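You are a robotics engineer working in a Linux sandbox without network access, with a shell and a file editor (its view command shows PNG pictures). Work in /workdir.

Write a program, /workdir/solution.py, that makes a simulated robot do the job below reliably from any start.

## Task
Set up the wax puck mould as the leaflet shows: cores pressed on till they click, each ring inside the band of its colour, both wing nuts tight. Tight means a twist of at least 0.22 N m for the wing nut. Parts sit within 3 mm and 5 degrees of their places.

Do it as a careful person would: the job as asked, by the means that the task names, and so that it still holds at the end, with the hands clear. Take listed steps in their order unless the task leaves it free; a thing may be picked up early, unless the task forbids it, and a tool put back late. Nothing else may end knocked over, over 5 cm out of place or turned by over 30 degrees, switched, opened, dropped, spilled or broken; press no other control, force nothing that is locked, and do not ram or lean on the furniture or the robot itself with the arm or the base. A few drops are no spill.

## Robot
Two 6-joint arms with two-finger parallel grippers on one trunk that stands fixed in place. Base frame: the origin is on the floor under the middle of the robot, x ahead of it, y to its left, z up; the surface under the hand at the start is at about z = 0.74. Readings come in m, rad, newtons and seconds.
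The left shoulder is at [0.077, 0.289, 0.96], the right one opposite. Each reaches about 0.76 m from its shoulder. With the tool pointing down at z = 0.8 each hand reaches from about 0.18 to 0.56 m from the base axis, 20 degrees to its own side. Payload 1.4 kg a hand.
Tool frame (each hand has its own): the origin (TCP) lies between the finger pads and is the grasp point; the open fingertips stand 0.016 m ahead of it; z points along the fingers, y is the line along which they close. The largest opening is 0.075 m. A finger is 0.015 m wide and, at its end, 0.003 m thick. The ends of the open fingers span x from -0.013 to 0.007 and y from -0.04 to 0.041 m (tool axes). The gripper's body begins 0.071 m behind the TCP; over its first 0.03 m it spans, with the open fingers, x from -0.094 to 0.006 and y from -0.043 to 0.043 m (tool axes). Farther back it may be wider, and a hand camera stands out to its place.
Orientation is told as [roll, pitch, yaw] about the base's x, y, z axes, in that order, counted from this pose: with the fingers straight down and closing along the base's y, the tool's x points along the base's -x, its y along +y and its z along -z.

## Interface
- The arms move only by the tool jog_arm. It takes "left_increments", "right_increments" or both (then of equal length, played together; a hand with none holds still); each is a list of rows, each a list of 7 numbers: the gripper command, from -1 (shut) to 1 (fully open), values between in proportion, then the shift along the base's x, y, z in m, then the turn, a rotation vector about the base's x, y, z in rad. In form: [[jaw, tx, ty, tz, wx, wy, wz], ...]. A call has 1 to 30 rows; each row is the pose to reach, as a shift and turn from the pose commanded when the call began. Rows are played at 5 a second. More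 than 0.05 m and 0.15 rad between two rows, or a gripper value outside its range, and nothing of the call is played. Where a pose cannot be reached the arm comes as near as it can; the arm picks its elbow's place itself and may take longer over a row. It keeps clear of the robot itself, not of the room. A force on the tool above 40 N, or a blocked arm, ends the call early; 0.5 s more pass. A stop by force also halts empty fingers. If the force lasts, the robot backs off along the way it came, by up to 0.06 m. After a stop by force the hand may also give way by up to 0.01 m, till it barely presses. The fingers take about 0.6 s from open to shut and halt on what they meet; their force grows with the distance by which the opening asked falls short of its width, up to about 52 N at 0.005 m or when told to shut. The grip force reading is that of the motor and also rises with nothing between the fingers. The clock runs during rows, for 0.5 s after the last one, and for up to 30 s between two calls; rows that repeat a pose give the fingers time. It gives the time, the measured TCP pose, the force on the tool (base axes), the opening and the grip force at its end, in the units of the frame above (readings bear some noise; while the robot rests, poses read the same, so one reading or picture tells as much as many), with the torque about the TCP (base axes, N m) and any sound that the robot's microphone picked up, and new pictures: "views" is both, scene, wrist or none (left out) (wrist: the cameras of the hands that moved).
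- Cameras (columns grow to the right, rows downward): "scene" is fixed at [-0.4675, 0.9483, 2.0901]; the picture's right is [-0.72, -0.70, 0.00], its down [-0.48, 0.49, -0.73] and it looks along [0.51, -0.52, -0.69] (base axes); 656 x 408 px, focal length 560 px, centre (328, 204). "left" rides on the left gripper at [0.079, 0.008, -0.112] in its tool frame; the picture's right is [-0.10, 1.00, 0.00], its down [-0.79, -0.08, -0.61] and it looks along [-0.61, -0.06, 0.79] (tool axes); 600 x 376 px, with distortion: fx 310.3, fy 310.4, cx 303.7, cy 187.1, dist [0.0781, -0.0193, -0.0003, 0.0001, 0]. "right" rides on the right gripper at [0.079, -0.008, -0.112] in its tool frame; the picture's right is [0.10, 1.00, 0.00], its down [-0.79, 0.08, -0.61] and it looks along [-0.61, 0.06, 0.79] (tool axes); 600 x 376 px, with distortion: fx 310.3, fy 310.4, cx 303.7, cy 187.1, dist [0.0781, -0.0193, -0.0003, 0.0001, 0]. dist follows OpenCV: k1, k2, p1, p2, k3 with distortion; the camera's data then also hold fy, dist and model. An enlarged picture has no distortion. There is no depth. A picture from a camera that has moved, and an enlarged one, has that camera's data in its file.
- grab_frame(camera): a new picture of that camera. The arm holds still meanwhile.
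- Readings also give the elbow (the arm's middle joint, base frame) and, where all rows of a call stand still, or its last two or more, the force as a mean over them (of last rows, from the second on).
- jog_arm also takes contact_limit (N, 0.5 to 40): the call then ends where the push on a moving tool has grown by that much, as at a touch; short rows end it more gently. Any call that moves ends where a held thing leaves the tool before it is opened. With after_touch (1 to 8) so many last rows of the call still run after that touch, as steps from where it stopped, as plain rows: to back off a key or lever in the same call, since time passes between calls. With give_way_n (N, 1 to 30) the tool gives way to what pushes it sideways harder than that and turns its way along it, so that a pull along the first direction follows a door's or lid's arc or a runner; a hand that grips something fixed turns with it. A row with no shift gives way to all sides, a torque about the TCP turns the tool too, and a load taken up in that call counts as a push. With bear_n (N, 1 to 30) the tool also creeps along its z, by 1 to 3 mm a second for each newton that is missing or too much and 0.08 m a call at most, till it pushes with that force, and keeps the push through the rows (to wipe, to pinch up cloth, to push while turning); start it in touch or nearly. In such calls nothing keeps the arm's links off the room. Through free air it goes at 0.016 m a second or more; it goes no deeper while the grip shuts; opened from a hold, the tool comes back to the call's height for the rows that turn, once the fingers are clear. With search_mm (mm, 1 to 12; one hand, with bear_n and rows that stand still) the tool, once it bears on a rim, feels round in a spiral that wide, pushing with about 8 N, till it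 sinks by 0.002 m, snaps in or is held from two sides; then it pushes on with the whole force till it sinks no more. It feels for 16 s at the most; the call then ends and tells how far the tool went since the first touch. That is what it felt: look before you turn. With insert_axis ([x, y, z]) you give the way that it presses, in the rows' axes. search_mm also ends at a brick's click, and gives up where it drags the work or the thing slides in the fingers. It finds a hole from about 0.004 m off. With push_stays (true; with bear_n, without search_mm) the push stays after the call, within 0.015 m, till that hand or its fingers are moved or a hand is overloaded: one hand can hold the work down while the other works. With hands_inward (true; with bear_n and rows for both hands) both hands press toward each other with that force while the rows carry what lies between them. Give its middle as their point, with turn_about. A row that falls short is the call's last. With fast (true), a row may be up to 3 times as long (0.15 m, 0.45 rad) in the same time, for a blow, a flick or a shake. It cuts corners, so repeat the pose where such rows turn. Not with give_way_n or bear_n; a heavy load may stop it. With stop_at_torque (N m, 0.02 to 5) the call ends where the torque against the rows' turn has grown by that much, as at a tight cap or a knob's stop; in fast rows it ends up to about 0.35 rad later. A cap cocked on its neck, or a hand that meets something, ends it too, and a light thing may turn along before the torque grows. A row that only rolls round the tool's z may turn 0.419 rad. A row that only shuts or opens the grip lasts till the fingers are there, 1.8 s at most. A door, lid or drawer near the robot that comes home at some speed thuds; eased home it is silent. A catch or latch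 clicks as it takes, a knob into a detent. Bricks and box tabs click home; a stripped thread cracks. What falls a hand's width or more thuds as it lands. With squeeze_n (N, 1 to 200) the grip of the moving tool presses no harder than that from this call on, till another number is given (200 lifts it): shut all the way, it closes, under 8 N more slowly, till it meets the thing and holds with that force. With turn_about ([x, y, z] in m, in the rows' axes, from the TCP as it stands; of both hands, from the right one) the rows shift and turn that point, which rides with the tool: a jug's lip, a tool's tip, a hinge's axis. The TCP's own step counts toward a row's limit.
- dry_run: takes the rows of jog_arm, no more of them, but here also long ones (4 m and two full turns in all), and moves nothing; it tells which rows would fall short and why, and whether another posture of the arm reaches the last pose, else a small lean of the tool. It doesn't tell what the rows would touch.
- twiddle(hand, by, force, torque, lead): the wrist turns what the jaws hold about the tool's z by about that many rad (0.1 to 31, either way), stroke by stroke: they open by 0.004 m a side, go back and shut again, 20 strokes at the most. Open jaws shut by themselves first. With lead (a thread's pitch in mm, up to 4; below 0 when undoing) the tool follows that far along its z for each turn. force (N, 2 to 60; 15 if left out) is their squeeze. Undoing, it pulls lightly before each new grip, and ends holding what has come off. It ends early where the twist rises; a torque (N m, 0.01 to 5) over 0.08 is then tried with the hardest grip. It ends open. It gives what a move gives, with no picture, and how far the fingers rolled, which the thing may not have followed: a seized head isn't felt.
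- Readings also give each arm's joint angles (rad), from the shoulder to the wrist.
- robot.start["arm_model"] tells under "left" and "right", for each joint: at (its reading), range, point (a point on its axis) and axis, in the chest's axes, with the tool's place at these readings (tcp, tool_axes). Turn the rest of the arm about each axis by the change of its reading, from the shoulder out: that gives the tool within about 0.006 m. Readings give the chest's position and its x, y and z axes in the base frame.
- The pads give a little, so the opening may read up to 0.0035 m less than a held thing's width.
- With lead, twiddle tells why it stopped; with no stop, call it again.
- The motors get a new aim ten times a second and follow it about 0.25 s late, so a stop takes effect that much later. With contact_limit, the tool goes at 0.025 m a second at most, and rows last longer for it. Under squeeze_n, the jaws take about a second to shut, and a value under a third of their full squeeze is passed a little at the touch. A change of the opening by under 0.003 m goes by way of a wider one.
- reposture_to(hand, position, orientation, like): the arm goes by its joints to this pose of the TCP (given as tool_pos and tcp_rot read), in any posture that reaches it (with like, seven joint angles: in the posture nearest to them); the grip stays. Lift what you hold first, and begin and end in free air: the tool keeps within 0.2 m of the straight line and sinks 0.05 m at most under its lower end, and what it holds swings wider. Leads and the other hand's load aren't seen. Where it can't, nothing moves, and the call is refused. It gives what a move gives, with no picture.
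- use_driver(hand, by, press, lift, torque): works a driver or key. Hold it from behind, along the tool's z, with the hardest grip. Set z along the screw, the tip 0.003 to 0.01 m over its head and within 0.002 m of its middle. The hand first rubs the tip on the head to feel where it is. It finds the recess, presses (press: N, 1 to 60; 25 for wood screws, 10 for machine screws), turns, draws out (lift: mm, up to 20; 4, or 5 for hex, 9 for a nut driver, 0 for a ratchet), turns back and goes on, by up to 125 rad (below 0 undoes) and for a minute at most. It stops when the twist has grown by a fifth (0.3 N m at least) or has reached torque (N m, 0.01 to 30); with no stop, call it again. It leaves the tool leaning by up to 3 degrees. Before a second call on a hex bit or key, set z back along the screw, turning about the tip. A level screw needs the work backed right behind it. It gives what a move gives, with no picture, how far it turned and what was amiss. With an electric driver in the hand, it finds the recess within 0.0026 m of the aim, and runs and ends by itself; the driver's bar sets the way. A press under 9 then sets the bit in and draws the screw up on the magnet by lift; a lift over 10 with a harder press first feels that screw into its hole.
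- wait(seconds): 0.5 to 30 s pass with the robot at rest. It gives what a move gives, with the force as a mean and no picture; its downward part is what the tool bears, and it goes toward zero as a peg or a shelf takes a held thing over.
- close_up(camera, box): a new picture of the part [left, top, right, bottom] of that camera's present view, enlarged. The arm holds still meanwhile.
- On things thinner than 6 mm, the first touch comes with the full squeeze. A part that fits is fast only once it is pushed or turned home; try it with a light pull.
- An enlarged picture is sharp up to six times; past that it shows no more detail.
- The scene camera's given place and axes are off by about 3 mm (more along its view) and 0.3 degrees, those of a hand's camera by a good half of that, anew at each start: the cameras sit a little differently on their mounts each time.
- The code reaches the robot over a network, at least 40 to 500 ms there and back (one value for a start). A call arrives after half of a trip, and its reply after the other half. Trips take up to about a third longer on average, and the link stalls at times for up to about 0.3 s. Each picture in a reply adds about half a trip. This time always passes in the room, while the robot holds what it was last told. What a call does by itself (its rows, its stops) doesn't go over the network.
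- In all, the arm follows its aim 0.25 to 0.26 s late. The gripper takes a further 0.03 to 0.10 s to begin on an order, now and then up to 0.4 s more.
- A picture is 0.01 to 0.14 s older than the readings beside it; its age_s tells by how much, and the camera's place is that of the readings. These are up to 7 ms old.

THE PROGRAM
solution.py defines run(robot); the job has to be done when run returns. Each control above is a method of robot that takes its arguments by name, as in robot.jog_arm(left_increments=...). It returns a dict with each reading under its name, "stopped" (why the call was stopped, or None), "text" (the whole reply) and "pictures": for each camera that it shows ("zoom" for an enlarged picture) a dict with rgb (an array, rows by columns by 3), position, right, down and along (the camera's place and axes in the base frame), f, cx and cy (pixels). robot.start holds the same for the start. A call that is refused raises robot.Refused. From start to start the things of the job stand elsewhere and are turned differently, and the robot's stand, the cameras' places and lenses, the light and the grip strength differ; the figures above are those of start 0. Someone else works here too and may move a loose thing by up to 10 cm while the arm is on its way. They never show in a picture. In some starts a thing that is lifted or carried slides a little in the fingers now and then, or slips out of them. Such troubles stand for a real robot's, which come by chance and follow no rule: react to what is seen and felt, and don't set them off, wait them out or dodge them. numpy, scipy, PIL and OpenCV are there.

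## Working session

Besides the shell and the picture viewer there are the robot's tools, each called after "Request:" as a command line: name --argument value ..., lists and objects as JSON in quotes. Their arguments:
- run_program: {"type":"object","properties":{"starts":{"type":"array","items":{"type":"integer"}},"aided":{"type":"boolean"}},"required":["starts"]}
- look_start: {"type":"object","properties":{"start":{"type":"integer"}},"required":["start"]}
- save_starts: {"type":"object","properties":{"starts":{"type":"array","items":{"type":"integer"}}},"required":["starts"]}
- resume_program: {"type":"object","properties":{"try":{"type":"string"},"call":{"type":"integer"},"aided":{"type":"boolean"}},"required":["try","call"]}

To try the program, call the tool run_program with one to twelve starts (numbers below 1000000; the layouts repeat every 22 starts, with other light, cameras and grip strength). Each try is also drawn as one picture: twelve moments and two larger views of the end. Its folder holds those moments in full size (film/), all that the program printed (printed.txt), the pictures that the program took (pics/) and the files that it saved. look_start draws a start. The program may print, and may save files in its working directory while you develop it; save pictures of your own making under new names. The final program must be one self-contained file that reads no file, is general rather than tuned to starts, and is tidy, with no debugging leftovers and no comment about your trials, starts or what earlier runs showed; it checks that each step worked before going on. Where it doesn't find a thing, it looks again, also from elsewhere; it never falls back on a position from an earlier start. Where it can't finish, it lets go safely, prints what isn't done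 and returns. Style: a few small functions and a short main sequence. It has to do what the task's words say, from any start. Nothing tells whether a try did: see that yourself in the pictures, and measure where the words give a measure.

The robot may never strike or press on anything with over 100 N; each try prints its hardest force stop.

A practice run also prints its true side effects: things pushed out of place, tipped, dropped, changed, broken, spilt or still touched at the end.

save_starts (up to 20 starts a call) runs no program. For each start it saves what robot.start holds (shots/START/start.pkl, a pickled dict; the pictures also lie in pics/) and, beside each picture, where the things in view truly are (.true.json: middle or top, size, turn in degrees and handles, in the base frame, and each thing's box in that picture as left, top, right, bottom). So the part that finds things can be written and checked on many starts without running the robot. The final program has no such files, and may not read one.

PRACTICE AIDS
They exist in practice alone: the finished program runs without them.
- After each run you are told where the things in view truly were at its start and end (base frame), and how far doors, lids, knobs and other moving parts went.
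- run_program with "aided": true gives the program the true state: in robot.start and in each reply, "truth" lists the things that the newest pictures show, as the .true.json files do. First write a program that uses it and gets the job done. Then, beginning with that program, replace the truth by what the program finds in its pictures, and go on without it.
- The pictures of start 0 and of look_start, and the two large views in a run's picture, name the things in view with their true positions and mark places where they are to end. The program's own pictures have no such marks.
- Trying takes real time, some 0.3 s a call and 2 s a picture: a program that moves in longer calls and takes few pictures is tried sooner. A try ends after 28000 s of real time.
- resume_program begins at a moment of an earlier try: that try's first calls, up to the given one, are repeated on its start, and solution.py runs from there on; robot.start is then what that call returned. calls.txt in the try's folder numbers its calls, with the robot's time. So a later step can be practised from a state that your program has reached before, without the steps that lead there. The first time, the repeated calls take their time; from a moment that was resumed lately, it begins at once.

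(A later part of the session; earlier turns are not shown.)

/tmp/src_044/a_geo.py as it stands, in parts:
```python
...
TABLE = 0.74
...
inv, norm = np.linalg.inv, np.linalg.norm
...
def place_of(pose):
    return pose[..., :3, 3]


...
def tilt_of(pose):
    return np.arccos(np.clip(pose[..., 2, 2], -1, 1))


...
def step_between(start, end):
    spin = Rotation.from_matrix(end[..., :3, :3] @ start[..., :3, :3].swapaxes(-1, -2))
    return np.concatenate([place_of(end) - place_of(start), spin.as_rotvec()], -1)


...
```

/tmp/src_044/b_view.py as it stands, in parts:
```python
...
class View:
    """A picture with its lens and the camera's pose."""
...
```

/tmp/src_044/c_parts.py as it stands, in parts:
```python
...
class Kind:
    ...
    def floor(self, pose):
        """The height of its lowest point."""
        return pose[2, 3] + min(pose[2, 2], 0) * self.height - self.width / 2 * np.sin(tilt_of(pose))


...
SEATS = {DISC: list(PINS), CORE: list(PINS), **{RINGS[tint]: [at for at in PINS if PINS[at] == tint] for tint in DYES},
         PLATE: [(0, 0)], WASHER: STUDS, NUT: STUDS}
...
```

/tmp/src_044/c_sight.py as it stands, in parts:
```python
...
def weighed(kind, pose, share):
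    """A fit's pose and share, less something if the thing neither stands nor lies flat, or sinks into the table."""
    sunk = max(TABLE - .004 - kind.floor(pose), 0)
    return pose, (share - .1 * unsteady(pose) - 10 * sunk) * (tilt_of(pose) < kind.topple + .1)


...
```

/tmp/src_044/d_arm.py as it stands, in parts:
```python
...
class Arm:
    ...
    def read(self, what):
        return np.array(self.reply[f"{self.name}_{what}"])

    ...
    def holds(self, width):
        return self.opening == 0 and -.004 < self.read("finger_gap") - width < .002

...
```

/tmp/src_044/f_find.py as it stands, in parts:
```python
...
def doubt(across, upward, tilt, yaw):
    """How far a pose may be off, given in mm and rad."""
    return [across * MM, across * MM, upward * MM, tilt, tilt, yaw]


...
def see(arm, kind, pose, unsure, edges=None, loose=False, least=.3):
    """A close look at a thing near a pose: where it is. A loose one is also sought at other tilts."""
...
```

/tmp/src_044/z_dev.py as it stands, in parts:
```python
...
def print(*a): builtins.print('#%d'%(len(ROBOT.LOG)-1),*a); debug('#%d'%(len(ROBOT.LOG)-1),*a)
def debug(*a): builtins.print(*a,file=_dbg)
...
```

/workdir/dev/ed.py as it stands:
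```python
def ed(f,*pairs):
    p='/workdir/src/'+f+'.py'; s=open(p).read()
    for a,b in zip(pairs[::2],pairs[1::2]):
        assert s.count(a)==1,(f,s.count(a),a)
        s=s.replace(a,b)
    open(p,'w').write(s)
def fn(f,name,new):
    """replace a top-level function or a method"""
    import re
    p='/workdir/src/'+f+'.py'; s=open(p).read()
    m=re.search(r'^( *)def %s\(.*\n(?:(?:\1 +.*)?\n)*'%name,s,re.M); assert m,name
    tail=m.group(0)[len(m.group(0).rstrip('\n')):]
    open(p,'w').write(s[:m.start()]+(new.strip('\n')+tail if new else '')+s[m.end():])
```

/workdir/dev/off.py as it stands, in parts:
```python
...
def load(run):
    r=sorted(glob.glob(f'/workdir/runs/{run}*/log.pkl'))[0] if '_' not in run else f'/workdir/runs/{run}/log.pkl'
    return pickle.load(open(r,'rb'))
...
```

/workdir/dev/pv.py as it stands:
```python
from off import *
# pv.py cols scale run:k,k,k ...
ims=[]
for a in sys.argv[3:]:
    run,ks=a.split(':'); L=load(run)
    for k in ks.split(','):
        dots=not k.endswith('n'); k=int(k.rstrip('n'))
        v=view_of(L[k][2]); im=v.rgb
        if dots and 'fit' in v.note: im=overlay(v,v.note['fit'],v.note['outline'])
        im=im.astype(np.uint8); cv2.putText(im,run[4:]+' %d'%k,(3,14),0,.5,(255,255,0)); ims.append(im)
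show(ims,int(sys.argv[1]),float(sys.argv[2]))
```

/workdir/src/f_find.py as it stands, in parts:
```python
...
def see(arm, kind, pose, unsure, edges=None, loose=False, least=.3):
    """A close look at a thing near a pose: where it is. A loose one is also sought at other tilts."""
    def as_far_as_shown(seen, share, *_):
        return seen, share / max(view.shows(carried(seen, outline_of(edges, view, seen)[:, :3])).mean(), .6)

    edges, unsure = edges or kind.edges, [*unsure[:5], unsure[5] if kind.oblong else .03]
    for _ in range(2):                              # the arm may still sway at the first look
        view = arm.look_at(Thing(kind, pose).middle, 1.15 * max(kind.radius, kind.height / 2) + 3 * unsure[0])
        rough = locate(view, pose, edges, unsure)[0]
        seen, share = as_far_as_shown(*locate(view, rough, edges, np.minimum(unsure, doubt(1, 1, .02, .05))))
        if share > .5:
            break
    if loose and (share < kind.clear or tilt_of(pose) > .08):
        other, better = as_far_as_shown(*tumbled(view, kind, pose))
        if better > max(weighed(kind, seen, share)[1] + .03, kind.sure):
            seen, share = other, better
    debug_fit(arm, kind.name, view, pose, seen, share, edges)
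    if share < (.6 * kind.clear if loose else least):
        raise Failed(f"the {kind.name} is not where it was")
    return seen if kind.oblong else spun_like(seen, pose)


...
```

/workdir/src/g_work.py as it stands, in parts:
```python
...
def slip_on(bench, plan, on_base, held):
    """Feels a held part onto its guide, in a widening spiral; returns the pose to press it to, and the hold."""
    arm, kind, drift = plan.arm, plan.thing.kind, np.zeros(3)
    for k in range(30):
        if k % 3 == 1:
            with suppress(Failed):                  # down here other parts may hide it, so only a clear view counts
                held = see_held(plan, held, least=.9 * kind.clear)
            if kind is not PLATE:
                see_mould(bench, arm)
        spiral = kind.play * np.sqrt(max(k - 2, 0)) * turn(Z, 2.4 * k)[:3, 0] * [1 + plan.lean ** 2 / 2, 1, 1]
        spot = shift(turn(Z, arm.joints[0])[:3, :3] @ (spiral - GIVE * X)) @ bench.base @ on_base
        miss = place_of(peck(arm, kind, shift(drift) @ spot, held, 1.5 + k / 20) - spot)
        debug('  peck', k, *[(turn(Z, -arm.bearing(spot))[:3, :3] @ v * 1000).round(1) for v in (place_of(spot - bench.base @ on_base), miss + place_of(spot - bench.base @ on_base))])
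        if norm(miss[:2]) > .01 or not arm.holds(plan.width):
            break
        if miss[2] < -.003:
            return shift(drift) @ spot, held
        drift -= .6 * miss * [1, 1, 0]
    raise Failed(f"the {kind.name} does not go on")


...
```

View /tmp/a.png

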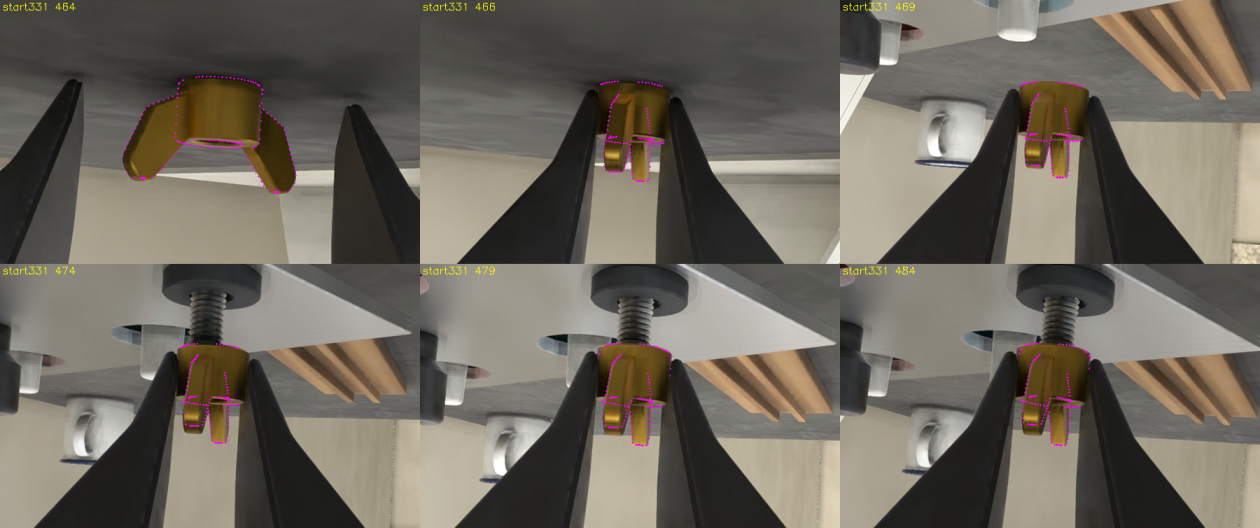

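```bash
cd /workdir/dev; cat > /tmp/q13.py <<'E'
import re,glob,sys,numpy as np,collections
np.set_printoptions(suppress=True,linewidth=200)
R=collections.defaultdict(list); odd=[]
for d in sorted(sum((glob.glob(f'../runs/{r}_*') for r in sys.argv[1:]),[])):
    try: t=open(d+'/debug.txt').read()
    except: continue
    for blk in re.split(r'^(?=MOVE|TIGHTEN)',t,flags=re.M)[1:]:
        m=re.match(r'MOVE (.*?) (left|right).*lean (\S+).*#(\d+)',blk)
        P=[np.array((a+' '+b).split(),float) for a,b in re.findall(r'peck \d+ \[(.*?)\] \[(.*?)\]',blk)]
        if not m or not P: continue
        k=m[1].split()[-1]; p=P[-1]; lat=np.linalg.norm((p[3:]-p[:3])[:2]); ok='Setback' not in blk
        if ok: R[k].append((lat,np.linalg.norm(p[3:5]),p[5],len(P)))
        if not ok or lat>4 or (k=='nut' and p[5]<-7): odd.append((k,d[8:],m[4],m[3],len(P),round(lat,1),p[3:],re.findall('Setback: (.{0,40})',blk)))
for k,v in R.items(): print(k,len(v)); print(np.percentile(v,[0,1,10,50,90,99,100],axis=0).T.round(1))
for o in odd: print(*o)
E
python3 /tmp/q13.py 036 037 038 039 040 042 043 044
```

```text
disc 273
[[  0.    0.1   0.3   0.8   1.6   2.8   3.9]
 [  0.4   0.5   0.7   1.3   1.9   2.8   4.8]
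 [-13.6 -12.6 -11.3  -9.4  -6.5  -4.   -3.1]
 [  1.    1.    1.    1.    2.    3.3   8. ]]
core 278
[[  0.    0.1   0.2   0.7   1.3   1.9   2.1]
 [  0.    0.1   0.5   1.    1.6   2.    2.2]
 [-11.8 -10.9  -9.4  -8.   -6.1  -4.1  -3.8]
 [  1.    1.    1.    1.    3.    5.2   8. ]]
ring 271
[[  0.    0.1   0.3   0.8   1.7   2.9   4.2]
 [  0.    0.1   0.6   1.1   1.8   2.7   3.3]
 [-10.6  -9.8  -9.1  -7.9  -4.4  -3.3  -3. ]
 [  1.    1.    1.    3.    6.   14.9  17. ]]
plate 68
[[  0.    0.1   0.4   1.2   2.9   7.2   9. ]
 [  0.1   0.1   0.4   1.    1.8   2.9   3. ]
 [-13.1 -11.4 -10.   -6.8  -4.1  -3.1  -3.1]
 [  1.    1.    1.    1.    6.   11.   11. ]]
washer 136
[[  0.    0.    0.3   0.8   1.6   2.    2.3]
 [  0.    0.1   0.5   1.2   1.8   2.3   3. ]
 [-14.5 -13.2 -12.   -9.8  -7.3  -4.7  -4.2]
 [  1.    1.    1.    1.    2.    3.    5. ]]
nut 136
[[ 0.1  0.1  0.4  0.9  1.9  2.8  4. ]
 [ 0.1  0.1  0.4  0.9  1.8  3.   3.2]
 [-6.5 -6.2 -5.7 -4.8 -3.8 -3.2 -3.1]
 [ 1.   1.   1.   1.   4.  11.  19. ]]
plate 036_start23 362 0.84 9 9.0 [-1.8  0.1 -7.7] []
ring 036_start24 293 0.77 9 4.2 [-0.3 -0.3 -7.3] []
nut 036_start45 598 0.77 1 50.6 [-50.6   0.8 -10. ] ['the wing nut is not where it was']
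nut 036_start45 650 0.77 7 5.8 [ -5.5   3.8 -13.7] ['the wing nut is not where it was']
nut 036_start45 710 0.77 1 58.9 [-58.8  -3.1  -3.3] ['the wing nut is not where it was']
ring 036_start64 321 0.84 30 2.0 [ 6.7  0.7 -0.4] ['the teal ring does not go on']
disc 036_start99 208 0.63 2 0.8 [-0.6  0.5 -9.8] ['no loose disc is in sight', 'no loose disc is in sight', 'no loose disc is in sight', 'no loose disc is in sight', 'no loose disc is in sight', 'no loose disc is in sight', 'no loose disc is in sight']
ring 037_start143 294 0.98 1 0.5 [-0.9 -0.5 -6.8] ['the teal ring does not sit in its place']
core 037_start31 150 0.77 2 1.6 [ 0.8 -0.4 -3.6] ['the core does not click']
nut 037_start67 500 0.91 1 4.0 [ 3.2  0.4 -4. ] []
plate 037_start89 388 0.84 9 6.3 [-1.1 -0.8 -9.2] []
disc 038_start237 145 0.00 1 1.6 [-1.6 -1.4 -9.6] ['no loose disc is in sight']
plate 040_start251 417 0.70 11 5.0 [ -0.9  -0.9 -10.4] []
nut 040_start259 511 0.49 30 1.6 [ 1.8 -0.5  3.1] ['the wing nut does not go on']
disc 043_start275 54 0.95 10 2.0 [-2.6  2.3  0.5] ['the disc is not where it was']
disc 043_start283 123 0.70 1 6.9 [ 6.1 -0.2  4.3] ['the disc is not where it was']
ring 043_start313 379 0.91 30 3.8 [ 2.6 -2.1 -1.7] ['the teal ring does not go on']
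nut 044_start331 457 0.88 9 8.3 [ -7.5  -0.3 -12.4] ['the wing nut is not where it was']
```

```bash
cd /workdir/dev; cat > /tmp/q14.py <<'E'
import re,glob,sys,numpy as np,collections
np.set_printoptions(suppress=True,linewidth=200)
R=collections.defaultdict(list)
for d in sorted(sum((glob.glob(f'../runs/{r}_*') for r in sys.argv[1:]),[])):
    try: t=open(d+'/debug.txt').read()
    except: continue
    for blk in re.split(r'^(?=MOVE|TIGHTEN)',t,flags=re.M)[1:]:
        m=re.match(r'MOVE (.*?) (left|right).*lean (\S+).*#(\d+)',blk)
        P=[np.array((a+' '+b).split(),float) for a,b in re.findall(r'peck \d+ \[(.*?)\] \[(.*?)\]',blk)]
        if not m or not P: continue
        k=m[1].split()[-1]; lat=[np.linalg.norm((p[3:]-p[:3])[:2]) for p in P]
        R[k]+=lat
        if max(lat)>4.5: print(k,d[8:],m[4],m[3],np.round(lat,1),'Setback' in blk)
for k,v in R.items(): print(k,len(v),np.percentile(v,[50,90,99,100]).round(1))
E
python3 /tmp/q14.py 036 037 038 039 040 042 043 044; sed -n '/MOVE core right.*lean 0.8/,/MOVE core left/p' ../runs/044_start346/debug.txt | head -70 | cut -c1-150
```

```text
plate 036_start23 362 0.84 [4.4 5.2 3.8 5.5 2.9 7.8 2.5 0.4 9. ] False
nut 036_start45 598 0.77 [50.6] True
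nut 036_start45 650 0.77 [1.5 2.9 0.8 0.1 0.8 0.8 5.8] True
nut 036_start45 710 0.77 [58.9] True
ring 037_start143 243 0.91 [4.9 0.7] False
ring 037_start30 261 0.84 [2.5 6.  1.1 1.6 1.5 0.2 0.6 1.5 0.7 0.6 0.9 0.8 1.1 1.4 2.3 1.6 3.1] False
plate 037_start89 388 0.84 [3.  2.9 2.2 4.6 2.5 5.3 1.7 2.5 6.3] False
ring 040_start242 272 0.77 [4.5 2.8 0.6] False
plate 040_start251 417 0.70 [0.8 1.1 1.2 1.6 1.7 2.6 2.8 2.6 2.4 1.1 5. ] False
disc 043_start283 123 0.70 [6.9] True
plate 043_start313 526 0.70 [4.5 1. ] False
nut 044_start331 457 0.88 [1.5 1.1 0.8 0.9 2.  0.8 1.6 1.1 8.3] True
ring 044_start336 332 0.70 [4.8 1.6 1.4] False
ring 044_start347 267 0.70 [4.5 1.5 0.6] False
disc 404 [1.  2.9 4.3 6.9]
core 414 [0.9 2.5 3.6 4.3]
ring 870 [1.2 2.6 4.  6. ]
plate 157 [1.2 3.1 6.9 9. ]
washer 169 [1.  2.3 3.6 3.9]
nut 334 [ 1.3  2.7  5.3 58.9]
MOVE core right (0.041, -0.04) cost 2.7 lean 0.84 [ 0.703 -0.114  0.741] #151
  #154 see core 0.75 [   21.2     0.4    27.5   616.6 -1562.1   113.4]
MOVE core right None cost 6.4 lean 0.77 [ 0.725 -0.114  0.769] #154
  #156 see core 0.69 [   1.     3.4   -5.4 2675.9 1416.3  199.4]
  #163 see core 0.44 [-1.8  0.4 -0.8  1.7 -3.1 47.7]
  grasp miss [-0.454  0.914  0.98   4.856]
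  #166 see core 0.47 [ -2.5  -1.4   1.9  23.7 -31.6   5.5]
  #170 see core 0.46 [-0.1 -1.5 -4.1 -0.9 13.1 -2.2]
  #175 see core 1.00 [    5.6   -17.9     7.9 -1552.9  -429.     63.8]
MOVE core right None cost 7.4 lean 1.57 [ 0.336 -0.198  0.748] #175
  #178 see core 1.00 [ 3.1 -0.6  0.4 25.4  8.   0.3]
  #185 see core 1.00 [-0.5 -0.5 -0.4  3.1  1.   2.3]
  grasp miss [ 0.488 -1.242  0.478  6.972]
  #187 see core 1.00 [ 1.2  0.   1.8 -3.1  1.7 23.4]
  #190 see core 0.95 [ 0.7 -0.2  0.1  0.6 -0.9 -2.6]
  #195 see core 1.00 [-0.1 -0.1  2.8 -0.2 12.   3.5]
MOVE core right None cost 4.2 lean 0.70 [ 0.47 -0.36  0.75] #195
  #197 see core 0.93 [ -1.    0.9  -0.1   0.5 -33.    2.6]
  #202 see core 0.85 [ 0.5 -0.4 -0.8  0.1 -8.3 -0.3]
  grasp miss [ 0.385 -1.73  -1.006  5.475]
  #204 see core 0.58 [-1.2  0.2 -0.3  9.4 16.  -9.1]
  #207 see core 0.75 [-0.5 -0.9  0.  -9.3  9.  -1.4]
  #212 see core 0.96 [  1.1   1.    1.7 -16.3   6.3  12.5]
MOVE core right (0.041, -0.04) cost 1.2 lean 0.63 [ 0.624 -0.095  0.741] #212
  #214 see core 1.00 [  1.    2.3   0.7  10.6 -23.9   2. ]
  #218 see core 0.91 [ 0.8  1.3 -1.  -4.8  0.4 -0. ]
  grasp miss [ 1.761  0.664 -0.13   9.367]
  #220 see core 0.90 [-0.1  0.1  0.1 -4.7 -0.3 -0.1]
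  grasp miss [ 0.185  0.241 -0.425 10.809]
  #222 see core 0.89 [ -0.2  -0.3  -0.3 -33.7  22.    0.8]
  #225 see core 0.99 [-0.  -0.   0.2 15.7 -2.1 -0.6]
  #226 see mould 0.52 [ 0.9 -1.7  0.3 -0.  -0.3 -1.2]
  peck 0 [-0.8  0.   0. ] [-0.6 -0.  -8.9]
  #229 heard snap
  #230 heard pop
MOVE core left (0.041, -0.04) cost 0.7 lean 0.49 [0.526 0.02  0.764] #231
```

```bash
cd /workdir/dev; python3 pv.py 3 0.7 044_start346:154,156,163,166,170,175
```

```text
(no output)
```

View /tmp/a.png

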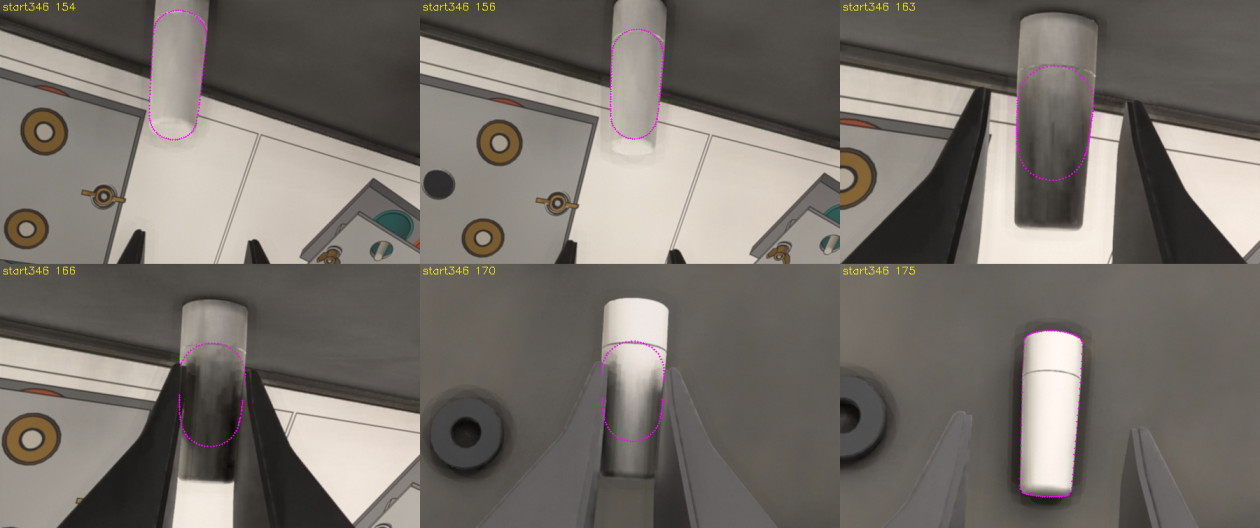

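```bash
cd /workdir/dev; cat > /tmp/q15.py <<'E'
import pickle,glob,sys
exec(''.join(open(f).read() for f in sorted(glob.glob('/workdir/src/[a-c]_*.py'))))
np.set_printoptions(suppress=True,linewidth=200,precision=3)
K={k.name:k for k in SEATS}
for d in sorted(sum((glob.glob(f'../runs/{r}_*') for r in sys.argv[1:]),[])):
    try: L=pickle.load(open(d+'/log.pkl','rb'))
    except: continue
    N=[(i,r['note']) for i,(n,k,r) in enumerate(L) if r.get('note',{}).get('kind') in K]
    for j,(i,n) in enumerate(N):
        if tilt_of(inv(n['guess'])@n['fit'])>.2:
            k=K[n['kind']]
            print(d[8:],i,k.name,'tilt %.2f -> %.2f'%(tilt_of(n['guess']),tilt_of(n['fit'])),'floor %.0f -> %.0f'%((k.floor(n['guess'])-TABLE)*1e3,(k.floor(n['fit'])-TABLE)*1e3),'share %.2f'%n['share'],'next',[round(float(m['share']),2) for _,m in N[j+1:j+4]])
E
python3 /tmp/q15.py 036 037 038 039 040 042 043 044
```

```text
038_start225 163 core tilt 0.00 -> 1.50 floor 5 -> 20 share 0.79 next [1.0, 1.0, 0.94]
038_start225 168 core tilt 1.50 -> 0.03 floor 20 -> 3 share 1.00 next [1.0, 0.94, 0.83]
038_start239 159 core tilt 0.00 -> 1.59 floor -2 -> 18 share 0.85 next [1.0, 0.83, 0.65]
038_start239 161 core tilt 1.59 -> 0.03 floor 18 -> 0 share 1.00 next [0.83, 0.65, 0.49]
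038_start239 163 core tilt 0.00 -> 1.66 floor 0 -> 17 share 0.83 next [0.65, 0.49, 0.5]
038_start239 193 core tilt 0.00 -> 1.55 floor 0 -> 0 share 0.79 next [1.0, 0.95, 0.98]
044_start331 525 wing nut tilt 1.31 -> 2.05 floor -7 -> -1 share 0.50 next [0.0, 0.74, 0.73]
044_start331 559 wing nut tilt 1.40 -> 1.62 floor 0 -> 1 share 0.74 next [0.73, 0.91, 0.9]
044_start331 614 wing nut tilt 1.86 -> 2.06 floor -7 -> -7 share 0.63 next [0.84, 0.9, 0.85]
044_start346 154 core tilt 0.00 -> 1.68 floor 1 -> 17 share 0.75 next [0.69, 0.44, 0.47]
044_start346 175 core tilt 0.00 -> 1.61 floor 0 -> -1 share 1.00 next [1.0, 1.0, 1.0]
```

```bash
cd /workdir/dev; python3 - <<'E'
from ed import *
ed('f_find','''        if better > max(weighed(kind, seen, share)[1] + .03, kind.sure):
''','''        afloat = tilt_of(pose) < .08 and kind.floor(other) > kind.floor(pose) + .008
        if better > max(weighed(kind, seen, share)[1] + .03, kind.sure) and not afloat:
''')
ed('g_work','''        if norm(miss[:2]) > .01 or not arm.holds(plan.width):
            break
''','''        if norm(miss[:2]) > .01 or miss[2] < -kind.entry - .004 or not arm.holds(plan.width):
            break                                   # it went down beside its guide, or is gone
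''')
E
cat > /tmp/q16.py <<'E'
import pickle,glob,sys
exec(''.join(open(f).read() for f in sorted(glob.glob('/workdir/src/[a-f]_*.py'))))
np.set_printoptions(suppress=True,linewidth=200,precision=3)
K={k.name:k for k in SEATS}
def debug_fit(arm,name,view,guess,fit,share,edges): print('  ',name,'%.2f'%share,(step_between(guess,fit)*1000).round(1),place_of(fit))
class A:
    def look_at(s,*a): return s.v
for a in sys.argv[1:]:
    d,ks=a.split(':'); L=pickle.load(open(f'../runs/{d}/log.pkl','rb'))
    for i in map(int,ks.split(',')):
        r=L[i][2]; n=r['note']; p=list(r['pics'].values())[0]
        arm=A(); arm.v=View({**p,'rgb':cv2.imdecode(p['rgb'],1)}); arm.v.pose=n['pose']; print(d,i,end='')
        try: see(arm,K[n['kind']],n['guess'],doubt(5,4,.01,.1),loose=True)
        except Failed as e: print(e)
E
python3 /tmp/q16.py 038_start225:163,168 038_start239:159,161,163,193 044_start346:154,175; python3 pv.py 3 0.7 038_start225:163,168 038_start239:159,161,163
```

```text
038_start225 163   core 1.00 [ -2.3   3.1  -1.  -15.2   9.7   2. ] [ 0.328 -0.251  0.744]
038_start225 168   core 1.00 [ -11.9   17.1  -23.2 1404.9  461.8 -121.8] [ 0.324 -0.254  0.744]
038_start239 159   core 0.98 [  1.2   2.7   1.    8.4 -12.6  -0.2] [ 0.658 -0.04   0.739]
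038_start239 161   core 1.00 [  -15.9   -10.    -25.3  1273.8  1545.4 -1813.1] [ 0.658 -0.04   0.74 ]
038_start239 163   core 1.00 [-1.   0.  -0.4 -0.5 -8.9  0. ] [ 0.657 -0.04   0.74 ]
038_start239 193   core 0.97 [  13.    35.7    7.3 1464.7 -523.4   29.2] [ 0.403 -0.384  0.747]
044_start346 154   core 0.63 [  2.2  -8.9   3.6 -10.1   6.4  -0.7] [ 0.706 -0.123  0.745]
044_start346 175   core 1.00 [    5.6   -17.9     7.9 -1552.9  -429.2    63.6] [ 0.336 -0.198  0.748]
```

View /tmp/a.png

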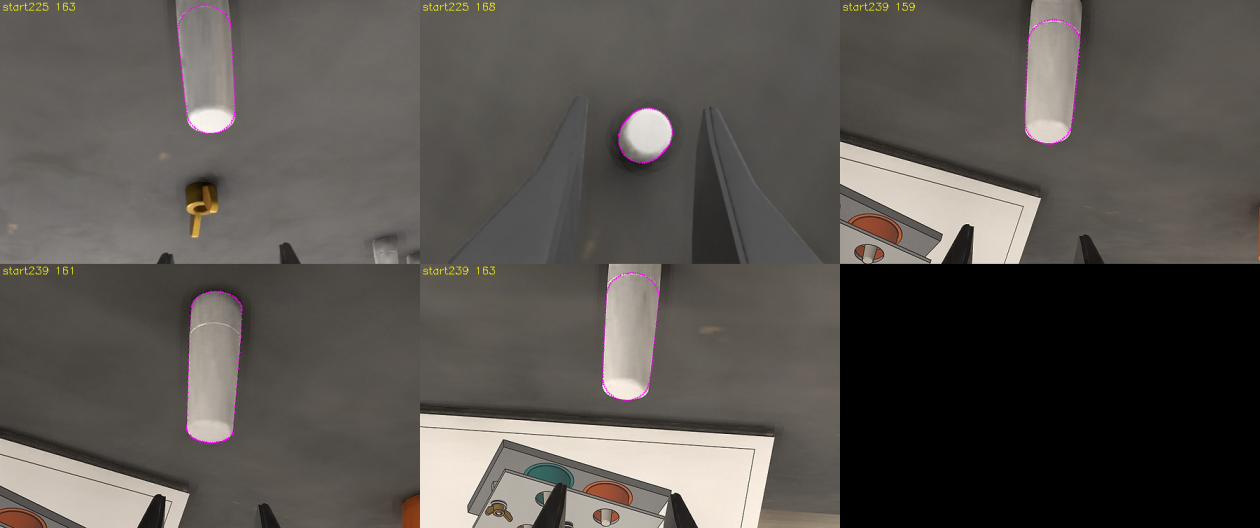

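```bash
cd /workdir; sh dev/final.sh; cp solution.py /tmp/final_045.py; rm -rf /tmp/src_045; cp -r src /tmp/src_045; grep -n "open(\|pickle\|truth\|start [0-9]" solution.py
```

```text
unused top: ['run']
Failed []
View []
Kind []
Thing []
Arm []
Bench []
Plan []
unused in band_edges {'eye'}
unused in finger_edges {'eye'}
UNDEFINED in marks {'at'}
unused in likely_places {'score'}
UNDEFINED in go {'pace'}
1449 lines; longest 120 ; debug 0 LOG 0
```

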